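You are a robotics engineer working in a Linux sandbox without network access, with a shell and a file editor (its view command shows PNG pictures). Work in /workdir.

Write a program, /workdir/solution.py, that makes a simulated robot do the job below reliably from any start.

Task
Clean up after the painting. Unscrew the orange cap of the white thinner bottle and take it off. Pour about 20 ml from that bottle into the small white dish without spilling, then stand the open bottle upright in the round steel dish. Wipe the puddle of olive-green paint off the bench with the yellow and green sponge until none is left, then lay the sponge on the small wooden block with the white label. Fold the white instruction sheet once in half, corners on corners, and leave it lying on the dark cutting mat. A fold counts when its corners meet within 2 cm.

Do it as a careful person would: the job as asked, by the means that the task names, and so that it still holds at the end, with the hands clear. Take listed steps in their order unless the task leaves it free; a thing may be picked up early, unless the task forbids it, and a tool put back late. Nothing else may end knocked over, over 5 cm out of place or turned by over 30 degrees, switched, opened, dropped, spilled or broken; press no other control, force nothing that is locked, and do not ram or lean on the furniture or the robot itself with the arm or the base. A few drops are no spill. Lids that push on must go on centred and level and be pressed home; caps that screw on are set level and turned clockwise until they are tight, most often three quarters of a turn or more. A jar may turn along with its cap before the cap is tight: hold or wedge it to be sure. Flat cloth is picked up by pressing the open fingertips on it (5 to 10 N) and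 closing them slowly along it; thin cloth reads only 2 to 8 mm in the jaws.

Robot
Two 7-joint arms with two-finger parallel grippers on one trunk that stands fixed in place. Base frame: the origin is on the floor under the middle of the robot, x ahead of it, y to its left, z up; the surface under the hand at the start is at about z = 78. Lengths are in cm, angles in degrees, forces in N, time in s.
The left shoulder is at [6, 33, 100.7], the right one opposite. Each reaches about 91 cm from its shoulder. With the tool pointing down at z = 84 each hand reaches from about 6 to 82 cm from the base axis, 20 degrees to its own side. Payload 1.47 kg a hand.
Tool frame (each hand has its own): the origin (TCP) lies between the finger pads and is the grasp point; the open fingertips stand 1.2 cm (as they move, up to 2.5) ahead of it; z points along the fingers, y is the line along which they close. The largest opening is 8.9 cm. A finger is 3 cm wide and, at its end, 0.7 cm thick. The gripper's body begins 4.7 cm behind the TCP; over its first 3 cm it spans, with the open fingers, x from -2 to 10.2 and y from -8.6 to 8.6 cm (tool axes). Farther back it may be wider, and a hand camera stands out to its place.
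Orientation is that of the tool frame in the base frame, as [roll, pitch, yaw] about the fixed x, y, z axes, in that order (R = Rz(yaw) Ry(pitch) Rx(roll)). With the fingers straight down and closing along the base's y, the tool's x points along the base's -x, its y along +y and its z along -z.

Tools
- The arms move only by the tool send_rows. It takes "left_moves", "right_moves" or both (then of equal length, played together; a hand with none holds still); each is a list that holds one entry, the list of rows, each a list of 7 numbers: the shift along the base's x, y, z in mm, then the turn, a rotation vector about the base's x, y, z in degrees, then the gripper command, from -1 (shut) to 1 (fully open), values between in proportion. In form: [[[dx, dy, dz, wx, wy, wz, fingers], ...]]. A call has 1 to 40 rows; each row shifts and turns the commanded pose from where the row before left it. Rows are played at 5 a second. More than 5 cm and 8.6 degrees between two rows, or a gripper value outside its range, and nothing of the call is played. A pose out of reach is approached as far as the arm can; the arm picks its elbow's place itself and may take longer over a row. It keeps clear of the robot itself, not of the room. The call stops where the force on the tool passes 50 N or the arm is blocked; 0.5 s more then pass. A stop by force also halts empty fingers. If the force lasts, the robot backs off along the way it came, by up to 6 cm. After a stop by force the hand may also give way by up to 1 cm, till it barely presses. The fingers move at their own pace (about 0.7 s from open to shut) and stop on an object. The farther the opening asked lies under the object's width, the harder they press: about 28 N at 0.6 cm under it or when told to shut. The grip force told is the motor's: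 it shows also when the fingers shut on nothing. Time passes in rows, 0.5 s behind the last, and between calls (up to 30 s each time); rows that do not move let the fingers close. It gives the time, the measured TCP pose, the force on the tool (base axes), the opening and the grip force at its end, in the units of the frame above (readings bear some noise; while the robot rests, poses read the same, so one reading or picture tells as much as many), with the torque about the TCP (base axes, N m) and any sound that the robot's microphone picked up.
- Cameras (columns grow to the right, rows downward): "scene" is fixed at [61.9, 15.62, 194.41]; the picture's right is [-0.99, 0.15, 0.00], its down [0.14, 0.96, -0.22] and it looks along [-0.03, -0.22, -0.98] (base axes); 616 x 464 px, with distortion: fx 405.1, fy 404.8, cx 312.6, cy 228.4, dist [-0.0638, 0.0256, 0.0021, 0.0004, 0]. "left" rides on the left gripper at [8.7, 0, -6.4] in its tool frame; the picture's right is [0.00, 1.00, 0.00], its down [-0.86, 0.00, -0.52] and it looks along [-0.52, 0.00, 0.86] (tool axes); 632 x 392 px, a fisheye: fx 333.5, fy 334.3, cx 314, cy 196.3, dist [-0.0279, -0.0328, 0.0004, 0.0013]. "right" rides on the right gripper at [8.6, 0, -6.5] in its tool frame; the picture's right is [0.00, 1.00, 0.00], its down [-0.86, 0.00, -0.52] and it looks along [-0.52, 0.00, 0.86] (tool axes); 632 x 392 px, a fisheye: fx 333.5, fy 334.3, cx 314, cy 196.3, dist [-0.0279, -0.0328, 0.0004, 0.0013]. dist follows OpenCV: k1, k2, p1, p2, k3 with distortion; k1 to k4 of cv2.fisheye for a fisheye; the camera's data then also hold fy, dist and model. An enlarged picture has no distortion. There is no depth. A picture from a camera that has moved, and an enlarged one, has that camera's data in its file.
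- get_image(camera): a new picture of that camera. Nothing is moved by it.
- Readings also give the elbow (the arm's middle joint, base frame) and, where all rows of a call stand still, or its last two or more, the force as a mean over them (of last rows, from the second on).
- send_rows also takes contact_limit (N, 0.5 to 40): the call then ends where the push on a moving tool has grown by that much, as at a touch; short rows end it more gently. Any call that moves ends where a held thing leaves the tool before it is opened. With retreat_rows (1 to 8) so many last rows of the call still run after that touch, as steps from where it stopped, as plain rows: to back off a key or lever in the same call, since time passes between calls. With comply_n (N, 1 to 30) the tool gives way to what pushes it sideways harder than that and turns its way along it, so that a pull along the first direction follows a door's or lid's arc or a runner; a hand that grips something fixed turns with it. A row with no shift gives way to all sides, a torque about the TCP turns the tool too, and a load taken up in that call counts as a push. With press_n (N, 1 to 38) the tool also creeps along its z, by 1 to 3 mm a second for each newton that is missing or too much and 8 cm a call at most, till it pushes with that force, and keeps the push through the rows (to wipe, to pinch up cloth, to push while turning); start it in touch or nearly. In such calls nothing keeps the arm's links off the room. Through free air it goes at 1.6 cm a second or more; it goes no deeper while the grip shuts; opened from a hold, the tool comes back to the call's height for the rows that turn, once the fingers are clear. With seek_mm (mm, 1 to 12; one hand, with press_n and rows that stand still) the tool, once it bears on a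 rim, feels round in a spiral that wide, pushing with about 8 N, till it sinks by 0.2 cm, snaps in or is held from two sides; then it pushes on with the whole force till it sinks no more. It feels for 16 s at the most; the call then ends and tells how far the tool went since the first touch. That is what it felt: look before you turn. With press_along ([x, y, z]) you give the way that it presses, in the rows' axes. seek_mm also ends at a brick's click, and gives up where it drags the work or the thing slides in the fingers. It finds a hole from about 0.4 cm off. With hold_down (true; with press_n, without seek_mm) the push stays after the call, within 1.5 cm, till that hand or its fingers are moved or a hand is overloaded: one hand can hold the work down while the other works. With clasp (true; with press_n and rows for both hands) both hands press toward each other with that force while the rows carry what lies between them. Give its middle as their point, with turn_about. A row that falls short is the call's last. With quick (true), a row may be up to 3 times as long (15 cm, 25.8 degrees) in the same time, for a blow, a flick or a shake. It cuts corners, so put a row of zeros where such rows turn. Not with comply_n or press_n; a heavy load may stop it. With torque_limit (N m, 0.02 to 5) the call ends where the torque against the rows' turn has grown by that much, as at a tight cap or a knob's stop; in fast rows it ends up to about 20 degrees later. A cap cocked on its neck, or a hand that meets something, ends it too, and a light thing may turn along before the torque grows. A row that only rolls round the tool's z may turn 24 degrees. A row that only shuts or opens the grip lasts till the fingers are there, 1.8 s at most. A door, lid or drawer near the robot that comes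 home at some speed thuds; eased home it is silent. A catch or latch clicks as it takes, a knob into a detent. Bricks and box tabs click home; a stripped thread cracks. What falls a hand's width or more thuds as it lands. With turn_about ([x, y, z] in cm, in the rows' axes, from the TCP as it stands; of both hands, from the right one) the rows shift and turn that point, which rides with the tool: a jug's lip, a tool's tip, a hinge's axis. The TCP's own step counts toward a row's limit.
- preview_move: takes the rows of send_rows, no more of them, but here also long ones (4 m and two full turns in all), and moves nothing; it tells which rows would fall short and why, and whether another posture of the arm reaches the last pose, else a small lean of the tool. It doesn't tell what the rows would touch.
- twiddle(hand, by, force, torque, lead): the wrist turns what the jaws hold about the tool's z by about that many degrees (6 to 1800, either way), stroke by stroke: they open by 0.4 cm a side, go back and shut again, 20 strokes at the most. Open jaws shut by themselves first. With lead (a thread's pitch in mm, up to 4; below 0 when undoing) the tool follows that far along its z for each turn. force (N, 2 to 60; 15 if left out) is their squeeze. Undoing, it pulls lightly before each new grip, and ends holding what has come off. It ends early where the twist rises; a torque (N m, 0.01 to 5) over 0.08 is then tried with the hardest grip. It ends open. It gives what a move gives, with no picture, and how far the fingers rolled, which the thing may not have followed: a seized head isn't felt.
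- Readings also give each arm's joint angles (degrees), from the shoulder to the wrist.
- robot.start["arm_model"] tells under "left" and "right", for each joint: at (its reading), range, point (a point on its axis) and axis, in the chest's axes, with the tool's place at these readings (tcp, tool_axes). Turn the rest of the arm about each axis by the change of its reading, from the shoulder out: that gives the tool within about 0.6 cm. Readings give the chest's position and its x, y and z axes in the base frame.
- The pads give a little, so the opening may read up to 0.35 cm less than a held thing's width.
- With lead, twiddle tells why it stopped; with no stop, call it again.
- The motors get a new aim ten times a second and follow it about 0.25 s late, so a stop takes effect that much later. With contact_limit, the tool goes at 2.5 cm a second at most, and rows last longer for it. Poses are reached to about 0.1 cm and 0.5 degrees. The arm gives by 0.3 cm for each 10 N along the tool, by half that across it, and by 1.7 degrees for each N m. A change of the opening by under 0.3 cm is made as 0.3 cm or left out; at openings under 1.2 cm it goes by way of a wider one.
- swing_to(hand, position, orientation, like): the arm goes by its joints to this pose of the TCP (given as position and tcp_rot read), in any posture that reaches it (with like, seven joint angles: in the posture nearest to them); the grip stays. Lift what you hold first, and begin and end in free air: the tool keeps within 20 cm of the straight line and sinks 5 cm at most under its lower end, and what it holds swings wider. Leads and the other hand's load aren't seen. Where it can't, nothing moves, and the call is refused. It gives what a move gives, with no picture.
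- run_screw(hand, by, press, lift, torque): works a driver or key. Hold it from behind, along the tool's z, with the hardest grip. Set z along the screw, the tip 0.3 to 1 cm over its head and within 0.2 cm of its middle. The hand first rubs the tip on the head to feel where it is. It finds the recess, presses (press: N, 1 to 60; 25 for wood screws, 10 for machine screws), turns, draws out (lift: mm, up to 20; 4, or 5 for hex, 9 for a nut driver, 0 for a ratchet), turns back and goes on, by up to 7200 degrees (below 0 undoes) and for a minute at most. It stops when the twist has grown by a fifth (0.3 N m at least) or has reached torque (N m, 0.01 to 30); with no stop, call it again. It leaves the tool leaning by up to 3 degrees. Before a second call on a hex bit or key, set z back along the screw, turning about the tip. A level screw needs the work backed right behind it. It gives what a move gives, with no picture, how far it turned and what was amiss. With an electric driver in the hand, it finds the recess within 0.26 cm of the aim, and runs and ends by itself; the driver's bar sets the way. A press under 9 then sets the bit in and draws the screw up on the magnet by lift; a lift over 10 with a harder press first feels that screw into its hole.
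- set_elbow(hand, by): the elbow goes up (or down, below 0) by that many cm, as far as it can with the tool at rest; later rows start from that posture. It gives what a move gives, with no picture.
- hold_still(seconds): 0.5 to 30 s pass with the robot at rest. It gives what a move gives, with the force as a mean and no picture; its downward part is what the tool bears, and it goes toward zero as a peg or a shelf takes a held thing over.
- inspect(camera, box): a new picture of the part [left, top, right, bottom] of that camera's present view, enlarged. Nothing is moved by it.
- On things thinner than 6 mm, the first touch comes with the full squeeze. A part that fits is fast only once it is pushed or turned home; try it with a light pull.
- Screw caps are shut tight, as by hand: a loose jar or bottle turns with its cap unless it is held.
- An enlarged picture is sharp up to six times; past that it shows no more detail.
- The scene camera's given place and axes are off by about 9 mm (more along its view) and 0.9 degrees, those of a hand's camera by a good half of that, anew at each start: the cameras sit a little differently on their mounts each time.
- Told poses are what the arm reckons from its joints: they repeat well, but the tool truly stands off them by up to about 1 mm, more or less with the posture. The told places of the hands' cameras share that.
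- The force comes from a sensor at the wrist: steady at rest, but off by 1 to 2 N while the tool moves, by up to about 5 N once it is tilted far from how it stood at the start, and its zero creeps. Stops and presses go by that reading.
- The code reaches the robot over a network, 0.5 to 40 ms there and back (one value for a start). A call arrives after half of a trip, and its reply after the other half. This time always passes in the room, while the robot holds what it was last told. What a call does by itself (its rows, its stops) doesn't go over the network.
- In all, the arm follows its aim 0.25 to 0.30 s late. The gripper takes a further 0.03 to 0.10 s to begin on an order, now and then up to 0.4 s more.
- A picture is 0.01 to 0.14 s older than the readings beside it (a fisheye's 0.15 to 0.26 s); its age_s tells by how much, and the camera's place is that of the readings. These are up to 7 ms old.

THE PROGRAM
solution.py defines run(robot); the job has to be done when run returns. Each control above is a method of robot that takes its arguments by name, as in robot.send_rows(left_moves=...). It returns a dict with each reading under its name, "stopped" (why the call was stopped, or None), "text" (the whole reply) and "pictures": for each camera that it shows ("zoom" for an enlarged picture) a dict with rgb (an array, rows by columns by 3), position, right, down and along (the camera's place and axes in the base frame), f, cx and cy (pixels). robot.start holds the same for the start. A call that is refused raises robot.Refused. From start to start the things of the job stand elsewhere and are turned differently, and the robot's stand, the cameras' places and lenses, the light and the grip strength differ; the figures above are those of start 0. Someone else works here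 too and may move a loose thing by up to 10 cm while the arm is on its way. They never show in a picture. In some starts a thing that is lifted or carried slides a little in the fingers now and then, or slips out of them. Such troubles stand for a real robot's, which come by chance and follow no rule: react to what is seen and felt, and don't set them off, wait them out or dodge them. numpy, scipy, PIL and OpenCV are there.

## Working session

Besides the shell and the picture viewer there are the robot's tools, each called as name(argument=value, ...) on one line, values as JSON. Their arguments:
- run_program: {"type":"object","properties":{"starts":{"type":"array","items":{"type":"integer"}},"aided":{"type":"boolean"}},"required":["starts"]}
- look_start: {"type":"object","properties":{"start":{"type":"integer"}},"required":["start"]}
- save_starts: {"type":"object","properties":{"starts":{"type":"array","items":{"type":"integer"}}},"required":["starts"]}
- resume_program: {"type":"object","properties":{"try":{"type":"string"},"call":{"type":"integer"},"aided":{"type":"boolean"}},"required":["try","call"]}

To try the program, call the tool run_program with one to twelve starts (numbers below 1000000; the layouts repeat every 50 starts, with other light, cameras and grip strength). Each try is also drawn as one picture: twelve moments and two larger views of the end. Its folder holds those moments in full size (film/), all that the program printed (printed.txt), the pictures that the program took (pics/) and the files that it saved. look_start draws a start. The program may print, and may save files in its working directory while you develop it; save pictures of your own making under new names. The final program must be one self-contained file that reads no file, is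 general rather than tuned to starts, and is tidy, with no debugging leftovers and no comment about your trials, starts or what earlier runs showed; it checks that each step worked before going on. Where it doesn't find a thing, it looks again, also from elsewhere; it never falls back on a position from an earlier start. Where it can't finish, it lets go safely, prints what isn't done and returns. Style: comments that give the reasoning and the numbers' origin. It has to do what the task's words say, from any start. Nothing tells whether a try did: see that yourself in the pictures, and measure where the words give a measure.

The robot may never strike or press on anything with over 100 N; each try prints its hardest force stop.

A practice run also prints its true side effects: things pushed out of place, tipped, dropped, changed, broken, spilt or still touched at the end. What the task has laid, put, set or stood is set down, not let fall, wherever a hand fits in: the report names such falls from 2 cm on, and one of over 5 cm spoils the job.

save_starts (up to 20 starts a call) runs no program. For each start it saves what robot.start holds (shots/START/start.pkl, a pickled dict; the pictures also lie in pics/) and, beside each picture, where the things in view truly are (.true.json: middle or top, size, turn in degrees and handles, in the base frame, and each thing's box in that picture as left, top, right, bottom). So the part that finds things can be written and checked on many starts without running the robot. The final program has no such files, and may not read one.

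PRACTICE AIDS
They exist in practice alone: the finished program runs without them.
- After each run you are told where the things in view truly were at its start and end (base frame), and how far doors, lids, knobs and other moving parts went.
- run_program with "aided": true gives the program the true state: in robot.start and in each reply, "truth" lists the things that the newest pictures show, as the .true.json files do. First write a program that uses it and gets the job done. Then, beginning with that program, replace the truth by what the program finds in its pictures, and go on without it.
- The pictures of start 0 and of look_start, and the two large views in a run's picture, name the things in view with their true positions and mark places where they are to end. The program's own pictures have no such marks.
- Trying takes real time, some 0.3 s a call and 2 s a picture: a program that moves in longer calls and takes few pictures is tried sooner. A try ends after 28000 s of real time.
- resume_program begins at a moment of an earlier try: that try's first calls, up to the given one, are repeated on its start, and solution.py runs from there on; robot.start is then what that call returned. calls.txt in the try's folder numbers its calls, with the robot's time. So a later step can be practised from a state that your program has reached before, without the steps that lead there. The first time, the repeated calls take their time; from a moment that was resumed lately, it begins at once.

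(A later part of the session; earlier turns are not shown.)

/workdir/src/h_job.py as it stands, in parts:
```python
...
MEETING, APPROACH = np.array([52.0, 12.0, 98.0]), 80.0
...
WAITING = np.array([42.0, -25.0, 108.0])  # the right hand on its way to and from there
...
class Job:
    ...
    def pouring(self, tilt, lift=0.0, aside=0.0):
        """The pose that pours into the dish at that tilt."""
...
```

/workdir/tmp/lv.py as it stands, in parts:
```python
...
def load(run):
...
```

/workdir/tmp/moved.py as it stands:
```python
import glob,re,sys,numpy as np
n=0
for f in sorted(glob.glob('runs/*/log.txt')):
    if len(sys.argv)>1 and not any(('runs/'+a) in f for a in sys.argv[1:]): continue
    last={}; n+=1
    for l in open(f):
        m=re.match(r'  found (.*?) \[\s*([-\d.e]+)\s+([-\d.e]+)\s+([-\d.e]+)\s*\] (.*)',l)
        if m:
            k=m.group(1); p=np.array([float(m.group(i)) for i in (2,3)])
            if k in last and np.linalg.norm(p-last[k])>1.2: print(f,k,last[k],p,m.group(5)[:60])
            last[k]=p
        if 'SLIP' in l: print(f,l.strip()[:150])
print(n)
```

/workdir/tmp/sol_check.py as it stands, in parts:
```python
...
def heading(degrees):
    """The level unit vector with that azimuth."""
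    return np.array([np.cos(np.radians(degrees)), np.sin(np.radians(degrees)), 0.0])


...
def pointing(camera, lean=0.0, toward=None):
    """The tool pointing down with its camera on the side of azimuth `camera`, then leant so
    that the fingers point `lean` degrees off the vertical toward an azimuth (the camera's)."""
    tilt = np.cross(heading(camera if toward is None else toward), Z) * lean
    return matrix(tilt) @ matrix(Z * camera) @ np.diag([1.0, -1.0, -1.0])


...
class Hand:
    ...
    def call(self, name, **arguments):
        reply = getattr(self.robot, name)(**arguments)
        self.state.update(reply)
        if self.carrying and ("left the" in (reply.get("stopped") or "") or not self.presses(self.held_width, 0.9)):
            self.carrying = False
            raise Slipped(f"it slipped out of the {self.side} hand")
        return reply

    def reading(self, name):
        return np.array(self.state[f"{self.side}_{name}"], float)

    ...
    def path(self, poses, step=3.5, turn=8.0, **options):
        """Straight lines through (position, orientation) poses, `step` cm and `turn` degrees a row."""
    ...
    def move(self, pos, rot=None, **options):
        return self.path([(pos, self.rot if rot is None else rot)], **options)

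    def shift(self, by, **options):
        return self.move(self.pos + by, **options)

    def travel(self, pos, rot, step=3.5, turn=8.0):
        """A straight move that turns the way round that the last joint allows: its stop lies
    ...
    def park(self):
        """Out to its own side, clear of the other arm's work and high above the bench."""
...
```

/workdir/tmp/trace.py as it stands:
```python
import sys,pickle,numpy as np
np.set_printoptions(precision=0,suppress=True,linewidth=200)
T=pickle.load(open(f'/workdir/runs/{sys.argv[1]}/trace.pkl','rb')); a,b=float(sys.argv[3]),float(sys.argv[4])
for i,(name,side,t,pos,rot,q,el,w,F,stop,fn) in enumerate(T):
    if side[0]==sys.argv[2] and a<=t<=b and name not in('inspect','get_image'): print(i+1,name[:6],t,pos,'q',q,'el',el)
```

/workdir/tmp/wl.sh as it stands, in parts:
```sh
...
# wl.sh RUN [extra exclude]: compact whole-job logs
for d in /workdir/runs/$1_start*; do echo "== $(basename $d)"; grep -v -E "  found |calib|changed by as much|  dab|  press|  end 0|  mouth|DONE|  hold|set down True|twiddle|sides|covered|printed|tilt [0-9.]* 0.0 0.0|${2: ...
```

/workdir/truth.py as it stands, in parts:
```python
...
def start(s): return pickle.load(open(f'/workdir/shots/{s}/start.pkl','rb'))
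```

```bash
cd /workdir && for s in 4015 2020 2025 6034; do echo == $s; grep -v "changed by as\|tilt\|  mouth\|dab\|  end\|printed\|sides\|covered\|  press" runs/040_start$s/log.txt | sed 's/np.float64//g' | cut -c1-190 | head -48; done
```

```text
== 4015
  calib 1237 925 0.097 [-0.46 -0.47 -0.61  0.59 -0.13  0.26  0.19 -0.21  0.41 -0.16 -0.13  0.4 ]
  found cap [ 46.96 -34.18   0.  ] [0.74]
  found white dish [ 32.11 -14.93   0.  ] [0.62, 0.24]
  found steel dish [35.19 36.52  0.  ] [0.64]
  found sponge [30.94 15.41 11.24] [0.78]
  found block [ 35.07 -28.77  87.5 ] [0.69, 0.36, 0.23, 0.21]
  found sheet [65.69 -2.55  3.81] [0.52, 0.26, 0.25, 0.21]
DONE the whole job 23.0
  found cap [ 46.92 -34.19   0.  ] [0.91]
  hold right 4.41 28.2
  INJECT drop right ['travel', 'bring_bottle'] [ 42.57 -21.36  89.22]
  SHORT right [ 1.91 -4.4   0.81] [0.59 0.85 7.5 ] [ 55.4 -13.8 -36.7 140.4 -11.8  50.7   4.5]
  SHORT right [ 0.12 -0.03  0.07] [1.68 1.08 0.2 ] [ 58.8 -12.2 -32.8 141.  -11.3  49.7   4.1]
FAIL opening the bottle, and so pouring and standing it in the steel dish Trouble("the right hand can't get to [ 41. -17.  89.]") "/workdir/src/c_hand.py", line 102, in travel     self.arriv
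  SLIP right None [ 40.52 -16.98 105.04] 57.4 2.89 27.5
FAIL clearing the hands Slipped('it slipped out of the right hand') "/workdir/src/c_hand.py", line 66, in send     stopped = self.call("send_rows", **self.moves(rows[first:first + 40]), **op
  found white dish [ 32.17 -14.94   0.  ] [0.51]
  found sponge [31.   15.4  11.24] [0.74]
  found block [ 35.04 -28.72  88.25] [0.47]
  found sponge [30.89 15.39 11.34] [0.95]
  hold right 4.52 8.1
  paint 0 73.109 107.0
  plan 0 [array([37.51,  1.52]), array([38.51, -2.98]), array([37.51,  5.27])]
  paint 1 0.203 164.0
  plan 30 [array([41.76,  6.77]), array([41.76, -2.98])]
  INJECT drop right ['travel', 'wipe'] [ 38.04 -21.02  87.52]
  DIP right 4.35 0.1 169.5
  DIP right 4.35 0.1 170.6
  SLIP right None [ 38.04 -21.02  87.52] 171.6 4.35 0.1
  found white dish [ 32.24 -14.7    0.  ] [0.58]
  found sponge [ 38.6  -19.45  18.06] [0.52]
  found block [ 35.08 -28.73  88.05] [0.62]
  found sponge [ 38.53 -19.43  17.99] [0.73]
  hold right 4.56 10.2
  paint 0 0.207 222.0
  plan 0 [array([37.51,  1.52]), array([38.51, -2.73]), array([37.76,  5.27])]
  paint 1 0.031 280.6
  plan 30 [array([42.26, -3.73])]
  paint 2 0.0 306.3
DONE wiping up the paint 306.3
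  INJECT drop right ['travel', 'lay_sponge'] [ 35.05 -36.    95.21]
  DIP right 4.35 0.1 312.5
  DIP right 4.35 0.1 313.5
  SLIP right None [ 35.05 -35.99  95.22] 314.6 4.35 0.1
  found sponge [ 38.58 -35.92  53.64] [0.36]
  found sponge [ 38.19 -36.67  48.74] [0.51, 0.42]
  hold right 4.64 14.2
  found block [ 36.38 -28.73  90.24] [0.85]
== 2020
  calib 1210 839 0.109 [-0.36 -0.01 -1.04 -0.43  0.22  0.1  -0.06  0.54  0.21 -0.39 -0.12 -0.28]
  found cap [ 26.7  -17.32   0.  ] [0.78]
  found white dish [26.62  4.33  0.  ] [0.59, 0.27]
  found steel dish [31.48 45.13  0.  ] [0.55]
  found sponge [ 28.77  19.95 174.05] [0.73]
  found block [ 37.77 -35.55   3.96] [0.66, 0.23]
  found sheet [65.65  7.54  3.8 ] [0.52, 0.28, 0.21]
DONE the whole job 22.4
  INJECT moved cap [ 18.8  -15.73   0.  ]
  NOT found cap [] (array([ 18.8 , -15.73,   0.  ]), 1.5)
  found cap [ 26.75 -17.43   0.  ] [0.97]
  found cap [ 26.65 -17.37   0.  ] [0.79]
  hold left 2.56 28.2
  hold right 4.32 27.8
  twiddle  3.88 [-0.1  0.1  0.1] [1.9 1.  3. ]
  twiddle it has come off its thread and is still held 2.56 [0.  0.1 0.1] [1.7 0.9 2.8]
  hold left 2.56 28.0
DONE opening the bottle, and so pouring and standing it in the steel dish 108.5
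  set down True 0.030000000000001137
DONE laying the cap aside 123.3
  INJECT moved white dish [25.22 -2.87  0.  ]
  NOT found white dish [(array([20.81, -8.44,  0.  ]), (0.1964256763458252))] (array([25.22, -2.87,  0.  ]), 1.5)
  found white dish [26.32  4.34  0.  ] [0.55, 0.35]
  found white dish [26.23  4.18  0.  ] [0.61]
  settled 19.96293134672765
DONE pouring 20 ml into the white dish 177.1
  INJECT moved steel dish [23.44 44.19  0.  ]
  hold left 2.08 28.1
  NOT found steel dish [(array([16.49, 37.24,  0.  ]), 0.0)] (array([23.44, 44.19,  0.  ]), 1.5)
  NOT found steel dish [(array([12.41, 41.22,  0.  ]), (0.17399714887142181))] (array([23.44, 44.19,  0.  ]), 12)
  found steel dish [31.42 44.93  0.  ] [0.49]
  found steel dish [31.4  45.01  0.  ] [0.84]
  set down True 0.030000000000001137
DONE standing the bottle in the steel dish 225.4
DONE clearing the hands 228.9
  found white dish [26.71  4.33  0.  ] [0.5]
  found sponge [ 28.75  19.91 174.58] [0.65]
  found block [ 37.84 -35.6    3.61] [0.62]
  INJECT moved sponge [ 19.87  22.99 185.62]
  found sponge [23.83 20.33 -4.58] [0.44]
  found sponge [28.77 19.85 -5.89] [0.97]
  found sponge [ 28.73  19.88 174.04] [0.96]
  hold right 4.56 8.0
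  paint 0 27.887 283.6
  plan 0 [array([37.5 , 11.53]), array([38.25,  7.28]), array([37.75, 15.28])]
  paint 1 0.289 340.0
  plan 30 [array([41.75,  8.28])]
  paint 2 0.0 364.6
== 2025
  calib 1102 815 0.104 [-0.22  0.23  0.67 -0.21 -0.4   0.33 -0.38 -0.31  0.08 -0.08 -0.34 -0.46]
  found cap [ 43.47 -33.24   0.  ] [0.82]
  found white dish [28.06  5.72  0.  ] [0.54, 0.28, 0.22]
  found steel dish [36.58 36.12  0.  ] [0.62]
  found sponge [39.62 21.53 74.94] [0.77]
  found block [ 29.33 -27.75 181.08] [0.59, 0.36, 0.23]
  found sheet [65.77  2.59  4.13] [0.54, 0.24]
DONE the whole job 22.4
  INJECT moved cap [ 51.  -33.5   0. ]
  NOT found cap [(array([ 50.26, -32.88,   0.  ]), (0.1434449404478073))] (array([ 51. , -33.5,   0. ]), 1.5)
  found cap [ 43.39 -33.27   0.  ] [0.88]
  found cap [ 43.37 -33.26   0.  ] [0.91]
  hold right 4.37 28.4
  set down True 0.03999999999999204
  found cap [ 38.45 -18.54   0.  ] [0.91]
  hold left 2.57 27.7
  hold right 4.33 27.8
  twiddle  3.82 [ 0.  -0.1  0.1] [-0.1  0.6 -0.8]
  twiddle it has come off its thread and is still held 2.61 [ 0.   0.1 -0.3] [ 0.   0.5 -0.8]
  hold left 2.61 27.6
DONE opening the bottle, and so pouring and standing it in the steel dish 128.4
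  set down True -0.010000000000005116
DONE laying the cap aside 143.3
  INJECT moved white dish [33.22 -2.73  0.  ]
  NOT found white dish [(array([28.05, -7.61,  0.  ]), (0.19908681511878967))] (array([33.22, -2.73,  0.  ]), 1.5)
  found white dish [27.91  5.64  0.  ] [0.63, 0.34]
  found white dish [27.82  5.6   0.  ] [0.58]
  settled 16.766726885290183
  settled 22.13566096170291
DONE pouring 20 ml into the white dish 245.7
  INJECT moved steel dish [32.6  44.94  0.  ]
  STOP right 13 (right hand): the arm was blocked (forearm on something outside); the commanded pose is now 
  SHORT right [-0.03  0.03  0.01] [ 4.24 -0.22  0.17] [ 142.9 -109.7  -90.   126.6   -7.8   -7.9 -100.3]
  STOP right 1 (right hand): the arm was blocked (forearm on something outside); the commanded pose is now t
  SHORT right [ 0.16 -0.12  0.49] [3.99 1.03 0.62] [ 142.9 -109.8  -89.6  126.5   -8.3   -7.8 -100.9]
FAIL standing the bottle in the steel dish Trouble("the right hand can't get to [52. 11. 99.]") "/workdir/src/c_hand.py", line 102, in travel     self.arrive(pos, rot)     ~~~~~~~~~~~^^^^^^^
DONE clearing the hands 279.6
  found white dish [27.94  5.49  0.  ] [0.51]
  found sponge [39.61 21.57 74.84] [0.71]
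  found block [ 29.21 -27.92 182.49] [0.57]
  INJECT moved sponge [37.93 28.94 58.65]
  found sponge [39.61 21.7  74.82] [0.81]
  found sponge [39.57 21.52 74.82] [0.93]
  hold left 4.68 7.6
  set down True 0.18999999999999773
  found sponge [ 38.58  18.47 150.3 ] [0.83]
  hold right 4.64 7.5
  paint 0 26.043 358.1
== 6034
  calib 1141 831 0.089 [ 0.32  0.44 -0.17 -0.47 -0.22  0.26  0.28 -0.23 -0.74  0.41  0.12  0.51]
  found cap [ 35.51 -38.88   0.  ] [0.8]
  found white dish [ 39.79 -10.02   0.  ] [0.46, 0.27, 0.23]
  found steel dish [43.37 32.24  0.  ] [0.4]
  found sponge [ 23.62  20.25 154.68] [0.65]
  found block [ 24.21  -7.07 179.83] [0.57, 0.39, 0.38, 0.24]
  found sheet [60.64  2.54  3.89] [0.59, 0.28, 0.21]
DONE the whole job 21.9
  found cap [ 35.52 -38.92   0.  ] [0.89]
  hold right 4.32 28.4
  set down True 1.5300000000000011
  set down True 1.5499999999999972
  set down True 1.5300000000000011
FAIL opening the bottle, and so pouring and standing it in the steel dish Trouble("the cap can't be set down") "/workdir/src/h_job.py", line 236, in bring_bottle     self.put_on_bench(right,
DONE clearing the hands 82.0
  found white dish [39.8  -9.94  0.  ] [0.52]
  found sponge [ 23.69  20.29 154.75] [0.63]
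  found block [ 24.22  -7.02 179.23] [0.54]
  found sponge [ 23.53  20.24 154.89] [0.87]
  hold right 4.6 6.7
  paint 0 47.543 127.4
  plan 60 [array([32.45,  7.08]), array([34.95,  3.08]), array([28.95,  7.83]), array([33.7 ,  8.83])]
  paint 1 0.227 196.6
  plan 30 [array([37.45,  0.83])]
  paint 2 0.0 222.0
DONE wiping up the paint 222.0
  found block [ 24.23  -7.36 177.87] [0.68]
  set down True 0.6299999999999955
  lying [(array([24.05, -7.39, -1.67]), (0.8072923421859741))] [ 24.23  -7.36 177.87]
DONE laying the sponge on the block 238.1
DONE clearing the hands 239.6
  found sheet [60.72  2.54  3.82] [0.65, 0.41, 0.33, 0.33]
  plan 0 2.5 0 46
  mismatch 6.322720125240266e-14
DONE folding the sheet 363.3
DONE clearing the hands 364.8
Not done: opening the bottle, and so pouring and standing it in the steel dish (the cap can't be set down)
```

```bash
cd /workdir && python tmp/trace.py 040_start2025 r 140 270 | awk 'NR<12 || NR%6==0 || NR>48'; echo; python tmp/trace.py 040_start2020 r 120 200 | awk 'NR<8 || NR%8==0 || NR>28'; sed -n '48,70p' runs/040_start2020/log.txt | grep -v STOP | cut -c1-200; grep "set down" runs/037_start6006/log.txt; grep -A14 "DONE wiping" runs/040_start5010/log.txt | cut -c1-150
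```

```text
60 send_r 146.6 [52. 12. 98.] q [ 154.  -41. -106.  112.  -18.   20.  -34.] el [ 26. -37. 122.]
61 send_r 150.3 [ 26. -11.  90.] q [ 80. -68. -72. 169. -28.  42. -61.] el [  6. -60. 113.]
63 send_r 152.2 [22. -3. 90.] q [100. -60. -73. 168. -27.  28. -54.] el [ 15. -56. 117.]
65 send_r 154.0 [30.  0. 88.] q [119. -56. -88. 152. -25.  26. -61.] el [ 22. -52. 117.]
66 send_r 156.8 [30. -0. 85.] q [125. -36. -84. 148. -26.  31. -51.] el [ 20. -44. 125.]
68 send_r 158.2 [30. -0. 85.] q [125. -36. -85. 148. -26.  30. -50.] el [ 20. -44. 125.]
70 send_r 159.9 [30. -0. 85.] q [126. -34. -84. 148. -28.  32. -48.] el [ 20. -43. 125.]
72 send_r 161.7 [30. -1. 85.] q [128. -31. -84. 147. -27.  33. -47.] el [ 19. -41. 126.]
74 send_r 163.4 [31. -1. 84.] q [129. -29. -84. 146. -27.  34. -46.] el [ 19. -40. 127.]
76 send_r 165.1 [30. -1. 84.] q [132. -26. -84. 144. -26.  37. -44.] el [ 18. -39. 127.]
78 send_r 166.7 [30. -1. 84.] q [133. -25. -85. 144. -26.  36. -44.] el [ 18. -38. 127.]
80 send_r 168.2 [30. -1. 84.] q [133. -24. -85. 144. -26.  37. -43.] el [ 18. -38. 128.]
92 send_r 178.5 [30. -1. 85.] q [136. -20. -84. 141. -25.  42. -42.] el [ 16. -36. 128.]
104 send_r 190.9 [30.  0. 87.] q [127. -30. -79. 144. -26.  38. -44.] el [ 18. -41. 127.]
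116 send_r 199.9 [30.  0. 87.] q [128. -28. -79. 143. -25.  39. -44.] el [ 18. -40. 127.]
128 send_r 208.8 [30.  1. 87.] q [129. -25. -78. 142. -25.  41. -42.] el [ 17. -38. 128.]
140 send_r 217.7 [30.  1. 87.] q [132. -22. -79. 139. -25.  45. -40.] el [ 16. -37. 128.]
152 send_r 231.0 [30.  1. 87.] q [132. -21. -77. 138. -24.  46. -40.] el [ 16. -37. 128.]
154 send_r 232.4 [30.  1. 87.] q [135. -19. -81. 138. -23.  46. -41.] el [ 16. -35. 129.]
156 send_r 233.9 [30.  1. 87.] q [135. -18. -80. 138. -23.  47. -41.] el [ 16. -35. 129.]
158 send_r 235.6 [30.  0. 86.] q [138. -17. -82. 137. -24.  47. -40.] el [ 15. -34. 129.]
160 send_r 238.1 [30.  0. 86.] q [131. -25. -80. 142. -25.  40. -43.] el [ 18. -39. 128.]
162 send_r 245.7 [30.  0. 94.] q [113. -70. -86. 153. -22.  28. -66.] el [ 22. -56. 111.]
163 send_r 248.5 [52. 12. 98.] q [ 155.  -40. -108.  112.  -16.   20.  -35.] el [ 26. -37. 122.]
164 send_r 252.4 [51. 11. 99.] q [ 143. -110.  -90.  127.   -8.   -8. -100.] el [ 31. -46.  91.]
165 send_r 253.2 [52. 11. 99.] q [ 143. -110.  -90.  126.   -8.   -8. -101.] el [ 31. -46.  91.]
167 send_r 254.9 [ 52.  11. 106.] q [ 145. -101.  -84.  127.   -5.  -11.  -94.] el [ 33. -46.  96.]
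168 send_r 260.5 [ 54. -49. 106.] q [ 51. -66. -75. 147.  10.   5. -75.] el [ -6. -56. 114.]
169 send_r 269.0 [ 54. -49.  90.] q [  60.  -80. -100.  149.    0.   -5.  -93.] el [ -4. -61. 105.]

45 send_r 126.5 [52. 12. 98.] q [ 92.  29. -64. 106.  82.  54. -93.] el [ 10. -16. 125.]
46 send_r 130.7 [ 21. -12.  90.] q [  64.  -51.  -49.  170.   12.   54. -102.] el [  0. -53. 122.]
48 send_r 132.6 [21. -5. 90.] q [ 83. -44. -47. 168.  24.  34. -94.] el [  8. -51. 124.]
50 send_r 134.4 [29. -1. 88.] q [ 110.  -29.  -74.  152.   33.   33. -107.] el [ 15. -43. 127.]
51 send_r 137.2 [29. -2. 85.] q [103. -14. -58. 150.  22.  31. -91.] el [ 11. -36. 130.]
53 send_r 138.7 [29. -1. 85.] q [103. -14. -59. 150.  23.  31. -91.] el [ 11. -36. 130.]
55 send_r 140.4 [29. -2. 85.] q [101. -13. -56. 150.  19.  32. -87.] el [ 11. -36. 130.]
57 send_r 142.1 [29. -2. 85.] q [100. -11. -53. 150.  16.  32. -83.] el [ 11. -35. 130.]
73 send_r 154.2 [29. -2. 84.] q [ 96.  -7. -46. 146.   1.  36. -67.] el [ 10. -33. 130.]
89 send_r 166.1 [29. -2. 85.] q [ 96.  -6. -42. 143.  -6.  42. -58.] el [  9. -32. 130.]
97 send_r 183.0 [52. 12. 98.] q [ 145.  -94.  -89.  125.   12.  -11. -105.] el [ 33. -45.  99.]
99 send_r 184.5 [52. 12. 98.] q [ 145.  -95.  -89.  125.   12.  -11. -105.] el [ 33. -45.  98.]
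103 send_r 191.5 [52. 12. 98.] q [ 145.  -95.  -89.  125.   12.  -11. -105.] el [ 33. -45.  98.]
104 send_r 193.1 [51.  5. 98.] q [ 131.  -93.  -91.  135.   12.   -6. -104.] el [ 29. -52.  99.]
105 send_r 196.2 [ 42. -25. 108.] q [ 59. -28. -36. 119. -16.  84. -52.] el [  4. -43. 129.]
  mouth [-0.    0.03  0.05  0.19] 0.32
  tilt 84.0 0.0 0.0 154.2
  mouth [-0.02  0.01 -0.08 -0.27] 0.32
  tilt 85.0 0.0 0.0 155.7
  mouth [0.04 0.01 0.03 0.11] 0.32
  tilt 86.0 0.0 0.0 157.2
  mouth [-0.03  0.08  0.05  0.02] 0.32
  tilt 87.0 0.0 0.0 158.8
  mouth [-0.   -0.1  -0.05  0.07] 0.31
  tilt 88.0 0.0 0.0 160.2
  mouth [0.   0.03 0.02 0.11] 0.31
  tilt 89.0 5.9 0.0 161.7
  mouth [-0.01 -0.02 -0.01 -0.25] 0.31
  tilt 89.5 10.4 0.0 163.1
  mouth [-0.   -0.02 -0.    0.26] 0.31
  tilt 90.0 12.9 0.0 164.6
  mouth [-0.    0.03 -0.04 -0.2 ] 0.32
  tilt 90.5 12.9 0.0 166.1
  mouth [-0.01 -0.    0.02 -0.05] 0.32
  tilt 91.0 17.6 0.0 167.5
  mouth [ 0.03  0.05 -0.07  0.06] 0.32
  settled 19.96293134672765
DONE pouring 20 ml into the white dish 177.1
  set down True 0.6799999999999926
  set down True 0.04999999999999716
  set down True -0.01999999999999602
  set down True 0.5999999999999943
DONE wiping up the paint 410.7
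  found block [ 32.86 -29.98 233.02] [0.72]
  INJECT drop right ['move', 'lay_sponge'] [ 32.88 -30.02  88.57]
  DIP right 4.39 0.0 418.3
  DIP right 4.39 0.0 419.3
  SLIP right None [ 32.88 -30.02  88.58] 420.4 4.39 0.0
  found sponge [ 32.5  -30.1   50.22] [0.61]
  found sponge [ 32.59 -29.98  49.81] [0.86]
  hold right 4.56 8.2
  found block [ 32.88 -29.98 233.44] [0.71]
  STOP right 9 (right hand): the force on the tool changed by as much as was asked; the commanded pose now l
  set down True 0.03999999999999204
  lying [(array([ 32.84, -30.19,  52.91]), np.float64(0.8424309492111206))] [ 32.88 -29.98 233.44]
DONE laying the sponge on the block 470.1
DONE clearing the hands 471.7
```

```bash
cd /workdir && cat tmp/kin.py; python tmp/moved.py 040 | tail -30; grep -h "orange\|DIP" runs/040*/log.txt
```

```text
import sys,pickle; sys.path.insert(0,'/workdir'); sys.path.insert(0,'/workdir/src')
import numpy as np
from scipy.spatial.transform import Rotation as Ro
from scipy.optimize import least_squares
S=pickle.load(open('/workdir/shots/0/start.pkl','rb'))
CH=np.array([0,0,100.7])
def fk(side,q):
    m=S['arm_model'][side]; P=np.array(m['point'],float); A=np.array(m['axis'],float); A/=np.linalg.norm(A,axis=1)[:,None]
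    R=np.eye(3); t=np.zeros(3); pts=[]; axs=[]
    for i in range(7):
        pts.append(R@P[i]+t+CH); axs.append(R@A[i])
        r=Ro.from_rotvec(A[i]*np.radians(q[i]-m['at'][i])).as_matrix()
        t=t+R@(P[i]-r@P[i]); R=R@r
    return R@np.array(m['tcp'])+t+CH, R@np.array(m['tool_axes']).T, np.array(pts), np.array(axs)
def ik(side,pos,rot,q0,w=0.002,elbow=None):
    rg=np.array(S['arm_model'][side]['range'])
    def f(q):
        p,R,pts,_=fk(side,q)
        r=[p-pos, np.degrees(Ro.from_matrix(R@rot.T).as_rotvec())*0.3, w*(q-q0)]
        if elbow is not None: r.append(0.02*(pts[3]-elbow))
        return np.concatenate(r)
    s=least_squares(f,np.clip(q0,rg[:,0]+.1,rg[:,1]-.1),bounds=(rg[:,0],rg[:,1]))
    return s.x,np.linalg.norm(s.fun[:6])
if __name__=='__main__':
    np.set_printoptions(precision=1,suppress=True,linewidth=160)
    print(fk('right',[66.8,54.3,-38.3,36.8,-149.8,-94.8,95.]))
    T=pickle.load(open('/workdir/tmp/alltruth.pkl','rb'))
    for s in T:
        t=T[s]; g=lambda n: np.array(t[n].get('middle',t[n].get('top')))[:2] if n in t else None
        print(s,g('steel parts dish'),g('instruction sheet'),g('sponge'),g('white mixing dish'),g('thinner bottle'),g('wooden display base'))
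runs/040_start3031/log.txt cap [ 43.13 -15.45] [ 44.63 -12.46] [0.78]
runs/040_start3031/log.txt sponge [27.81 34.4 ] [32.07 21.96] [0.95]
runs/040_start3032/log.txt cap [ 44.32 -38.62] [ 44.55 -14.05] [0.92]
runs/040_start3032/log.txt SLIP left None [ 46.42  -7.43 100.61] 69.2 0.0 22.5
runs/040_start3032/log.txt cap [ 44.55 -14.05] [ 46.13 -10.05] [0.77]
runs/040_start4014/log.txt SLIP right None [ 36.65 -28.8   89.24] 46.9 0.0 21.4
runs/040_start4014/log.txt SLIP left None [ 50.62  44.31 108.99] 156.1 0.0 21.6
runs/040_start4014/log.txt SLIP right None [ 25.18 -24.59  95.01] 421.8 4.44 0.0
runs/040_start4014/log.txt sponge [48.94 17.84] [ 26.33 -20.23] [0.65]
runs/040_start4015/log.txt SLIP right None [ 40.52 -16.98 105.04] 57.4 2.89 27.5
runs/040_start4015/log.txt SLIP right None [ 38.04 -21.02  87.52] 171.6 4.35 0.1
runs/040_start4015/log.txt sponge [30.89 15.39] [ 38.6  -19.45] [0.52]
runs/040_start4015/log.txt SLIP right None [ 35.05 -35.99  95.22] 314.6 4.35 0.1
runs/040_start4015/log.txt sponge [ 38.53 -19.43] [ 38.58 -35.92] [0.36]
runs/040_start4015/log.txt block [ 35.08 -28.73] [ 36.38 -28.73] [0.85]
runs/040_start4018/log.txt SLIP left None [ 43.62  43.69 109.09] 109.0 0.0 22.3
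runs/040_start4018/log.txt sponge [31.63 37.71] [44.42 15.52] [0.91]
runs/040_start4018/log.txt SLIP right None [ 38.02 -16.02  87.55] 399.5 4.39 0.0
runs/040_start4018/log.txt sponge [44.42 15.52] [ 38.32 -16.16] [0.67]
runs/040_start4018/log.txt SLIP right None [ 43.44 -35.16  95.2 ] 514.1 4.37 0.1
runs/040_start4018/log.txt sponge [ 38.31 -16.27] [ 42.07 -31.51] [0.48]
runs/040_start4018/log.txt block [ 43.14 -37.68] [ 52.1  -32.79] [0.76]
runs/040_start4018/log.txt block [ 52.1  -32.79] [ 42.92 -36.79] [0.77]
runs/040_start5003/log.txt SLIP right None [ 35.52 -43.05  86.15] 507.3 4.4 0.1
runs/040_start5003/log.txt sponge [43.95 17.58] [ 35.45 -42.91] [0.69]
runs/040_start5010/log.txt cap [ 33.38 -42.26] [ 37.61 -18.39] [0.91]
runs/040_start5010/log.txt SLIP right None [ 32.88 -30.02  88.58] 420.4 4.39 0.0
runs/040_start5010/log.txt sponge [35.65 10.42] [ 32.5 -30.1] [0.61]
runs/040_start7030/log.txt cap [ 47.08 -37.5 ] [ 36.96 -19.64] [0.92]
12
  DIP right 4.44 0.0 419.7
  DIP right 4.44 0.2 420.8
  DIP right 4.35 0.1 169.5
  DIP right 4.35 0.1 170.6
  DIP right 4.35 0.1 312.5
  DIP right 4.35 0.1 313.5
  DIP right 4.39 0.0 397.5
  DIP right 4.39 0.1 398.5
  DIP right 4.37 0.1 512.1
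  DIP right 4.37 0.0 513.1
  orange 1.0
  DIP right 4.4 0.0 505.3
  DIP right 4.4 0.2 506.3
  orange 1.0
  DIP right 4.39 0.0 418.3
  DIP right 4.39 0.0 419.3
```

```bash
cd /workdir && python - <<'E'
import pickle,glob,numpy as np
np.set_printoptions(precision=0,suppress=True,linewidth=200)
for d in sorted(glob.glob('/workdir/runs/0[34]*/trace.pkl')):
    if int(d.split('/')[3][:3])<34: continue
    T=pickle.load(open(d,'rb')); out=[]; last=-99
    for i,(name,side,t,pos,rot,q,el,w,F,stop,fn) in enumerate(T):
        if side=='right' and name=='send_rows' and np.linalg.norm(pos-[52,12,98])<2.5 and abs(rot[2,2])<0.2:
            if t-last>45: out.append(f'{q} el {el}')
            last=t
    print(d.split('/')[3][:14].ljust(14),' | '.join(out))
E
python - <<'E'
import pickle,numpy as np
S=pickle.load(open('/workdir/shots/0/start.pkl','rb')); m=S['arm_model']['right']
for k in m: print(k,np.round(m[k],2).tolist())
E
```

```text
034_start12    [ 146.  -94.  -88.  124.   23.  -10. -115.] el [ 33. -45.  99.] | [ 146.  -91.  -89.  125.   17.  -12. -107.] el [ 33. -45. 101.]
034_start23    [146. -93. -98. 123. -35. -11. -62.] el [ 33. -45.  98.] | [146. -93. -98. 124. -34. -11. -62.] el [ 33. -45.  98.]
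034_start36    [  42.   22.  -13.  119.  125.   70. -145.] el [ 19. -23. 126.] | [  44.   22.  -15.  120.  126.   70. -146.] el [ 18. -23. 126.]
034_start8     [  56.   24.  -29.  120.  128.   74. -143.] el [ 17. -21. 125.] | [  57.   25.  -30.  120.  129.   75. -143.] el [ 17. -21. 125.]
035_start101   [146. -94. -95. 125. -20. -11. -76.] el [ 33. -45.  98.] | [145. -93. -96. 125. -21. -11. -75.] el [ 33. -45.  99.]
035_start1011  [146. -93. -99. 122. -42. -11. -55.] el [ 33. -45.  98.] | [ 146.  -91. -100.  122.  -41.  -11.  -54.] el [ 33. -45.  99.]
035_start109   [  51.   23.  -24.  120.  127.   73. -144.] el [ 18. -22. 126.] | [  54.   24.  -26.  120.  128.   74. -144.] el [ 17. -22. 126.]
035_start154   [146. -93. -98. 123. -37. -10. -60.] el [ 33. -45.  98.] | [145. -84. -99. 124. -32. -10. -56.] el [ 33. -46. 103.]
035_start166   [ 146.  -94.  -84.  122.   43.  -11. -134.] el [ 33. -45.  99.] | [ 145.  -95.  -88.  125.   16.  -11. -110.] el [ 33. -45.  98.]
035_start219   [146. -94. -98. 123. -34. -11. -63.] el [ 33. -45.  98.] | [145. -94. -98. 124. -35. -10. -62.] el [ 33. -45.  98.]
035_start226   [146. -94. -97. 124. -31. -11. -66.] el [ 33. -45.  98.] | [145. -92. -98. 124. -32. -12. -64.] el [ 33. -45.  99.]
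035_start283   [  51.   23.  -23.  120.  126.   73. -144.] el [ 18. -22. 126.] | [  51.   20.  -23.  120.  123.   67. -142.] el [ 17. -23. 126.]
037_start2000  [ 145.  -94.  -89.  125.   16.  -11. -108.] el [ 33. -45.  99.] | [ 145.  -93.  -90.  126.   10.  -11. -103.] el [ 33. -45.  99.]
037_start2007  [ 147.  -70.  -95.  114.   97.   12. -170.] el [ 32. -44. 111.] | [ 145.  -89.  -89.  125.   19.  -11. -107.] el [ 33. -45. 101.]
037_start2027  [  33.   22.   -4.  119.  123.   67. -147.] el [ 20. -25. 126.] | [  35.   21.   -6.  120.  123.   67. -146.] el [ 19. -25. 126.]
037_start3002  
037_start3005  [145. -94. -94. 125. -10. -10. -85.] el [ 33. -45.  99.] | [145. -97. -93. 126. -10. -11. -87.] el [ 33. -45.  97.]
037_start3017  [  52.   23.  -25.  120.  127.   73. -144.] el [ 18. -22. 126.] | [  53.   21.  -26.  120.  124.   69. -142.] el [ 17. -22. 126.]
037_start3021  [  70.   28.  -45.  122.  131.   80. -139.] el [ 15. -18. 125.] | [  72.   29.  -48.  123.  133.   82. -139.] el [ 15. -18. 125.]
037_start4013  
037_start4024  
037_start5022  [ 145.  -94.  -89.  125.   13.  -11. -107.] el [ 33. -45.  99.]
037_start5029  [146. -94. -98. 123. -34. -10. -63.] el [ 33. -45.  98.]
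037_start6006  [145. -94. -95. 124. -21. -10. -75.] el [ 33. -45.  98.] | [146. -93. -95. 125. -20. -11. -75.] el [ 33. -45.  99.]
040_start2020  [  75.   31.  -51.  121.  134.   82. -137.] el [ 15. -17. 124.] | [ 145.  -94.  -89.  125.   12.  -11. -105.] el [ 33. -45.  99.]
040_start2025  [146. -93. -99. 123. -37. -11. -59.] el [ 33. -45.  98.] | [ 143. -110.  -90.  127.   -8.   -8. -100.] el [ 31. -46.  91.]
040_start2028  [ 146.  -94.  -86.  123.   32.  -10. -124.] el [ 33. -45.  99.] | [  73.   30.  -48.  122.  134.   81. -139.] el [ 15. -17. 124.]
040_start3031  [  74.   31.  -49.  121.  133.   82. -137.] el [ 15. -17. 124.] | [ 145.  -95.  -90.  125.    9.  -11. -104.] el [ 33. -45.  98.]
040_start3032  [ 145.  -94.  -88.  125.   18.  -11. -111.] el [ 33. -45.  99.] | [ 145.  -96.  -89.  125.   11.  -10. -106.] el [ 33. -45.  98.]
040_start4014  [144. -93. -97. 125. -26. -11. -70.] el [ 33. -46.  98.] | [144. -93. -97. 126. -27. -11. -69.] el [ 33. -46.  98.]
040_start4015  
040_start4018  [146. -93. -98. 123. -34. -11. -63.] el [ 33. -45.  98.] | [ 146. -100.  -97.  123.  -36.  -10.  -67.] el [ 33. -45.  95.]
040_start5003  [146. -94. -97. 124. -30. -11. -67.] el [ 33. -45.  98.] | [146. -76. -99. 124. -24.  -9. -57.] el [ 33. -45. 107.]
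040_start5010  [  51.   23.  -24.  120.  127.   73. -144.] el [ 18. -22. 126.] | [  52.   23.  -24.  120.  126.   72. -143.] el [ 17. -22. 126.]
040_start6034  
040_start7030  [ 145.  -94.  -90.  125.   12.  -11. -105.] el [ 33. -45.  99.]
at [63.78, -33.99, -37.0, 126.84, -19.87, 82.0, -145.3]
range [[-175.0, 175.0], [-116.0, 118.0], [-175.0, 175.0], [-3.0, 181.0], [-175.0, 175.0], [-95.0, 178.0], [-175.0, 175.0]]
point [[6.0, -33.0, 0.0], [6.0, -33.0, 0.0], [-1.24, -47.69, 24.29], [3.13, -45.97, 26.64], [33.36, -28.26, 29.07], [33.36, -28.26, 29.07], [39.61, -23.95, 19.36]]
axis [[0.0, 0.0, 1.0], [-0.9, 0.44, 0.0], [-0.25, -0.5, 0.83], [-0.5, 0.8, 0.34], [0.81, 0.56, -0.14], [-0.57, 0.82, -0.0], [-0.0, -0.0, -1.0]]Traceback (most recent call last):
  File "<stdin>", line 3, in <module>
    return _wrapfunc(a, 'round', decimals=decimals, out=out)
    return _wrapit(obj, method, *args, **kwds)
    result = getattr(arr, method)(*args, **kwds)
numpy._core._exceptions._UFuncOutputCastingError: Cannot cast ufunc 'multiply' output from dtype('float64') to dtype('bool') with casting rule 'same_kind'
```

```bash
cd /workdir && cat > solution.py <<'E'
import sys,os,re; sys.path.insert(0,'/workdir')
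from dev import *
import h_job
from i_fold import *
np.set_printoptions(precision=0,suppress=True,linewidth=200)
def run(robot):
    start=int(re.search(r'start(\d+)',os.getcwd()).group(1))
    j=Job(robot); L,R=j.left,j.right
    L.park(); R.park()
    AP=[80,80,100,100][start%4]; EL=start%2
    def q(tag): print(tag,R.reading('joint angles'),R.reading('elbow'))
    def up():
        if EL: R.call('set_elbow',hand='right',by=20)
    def level(pos):
        for lean in 60,75,90:
            up(); R.travel(pos,pointing(AP,lean),turn=5)
    print('AP',AP,'EL',EL)
    ahead=heading(AP)
    try:
        R.travel(WAITING,pointing(AP,30)); R.travel(MEETING-9*ahead+2*Z,pointing(AP,50)); q('50')
        level(MEETING-7*ahead); R.move(MEETING,step=1.5); q('level')
        for dish in (28,5.6),(50,-29.5),(32,-22):
            j.room.poses[DISH]=at(dish,0)
            R.travel(MEETING,pointing(AP,45),turn=5)
            R.travel(*j.pouring(45,8,9)[0],step=2.5,turn=5); R.travel(*j.pouring(45,8)[0],step=2.5,turn=5)
            R.path([j.pouring(t,8)[0] for t in (66,90)],step=2,turn=4); q(f'pour {dish}')
            R.path([j.pouring(t,8)[0] for t in (60,45)],step=2,turn=4)
            R.travel(MEETING,pointing(AP,45),step=2.5,turn=5); q(' 45')
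            level(MEETING); q(' level')
        R.shift(-7*ahead,step=2); R.travel(WAITING,pointing(AP)); q('away')
    except Trouble as e: print('TROUBLE',e)
    print(R.state['time_s'])
E
```

```text
(no output)
```

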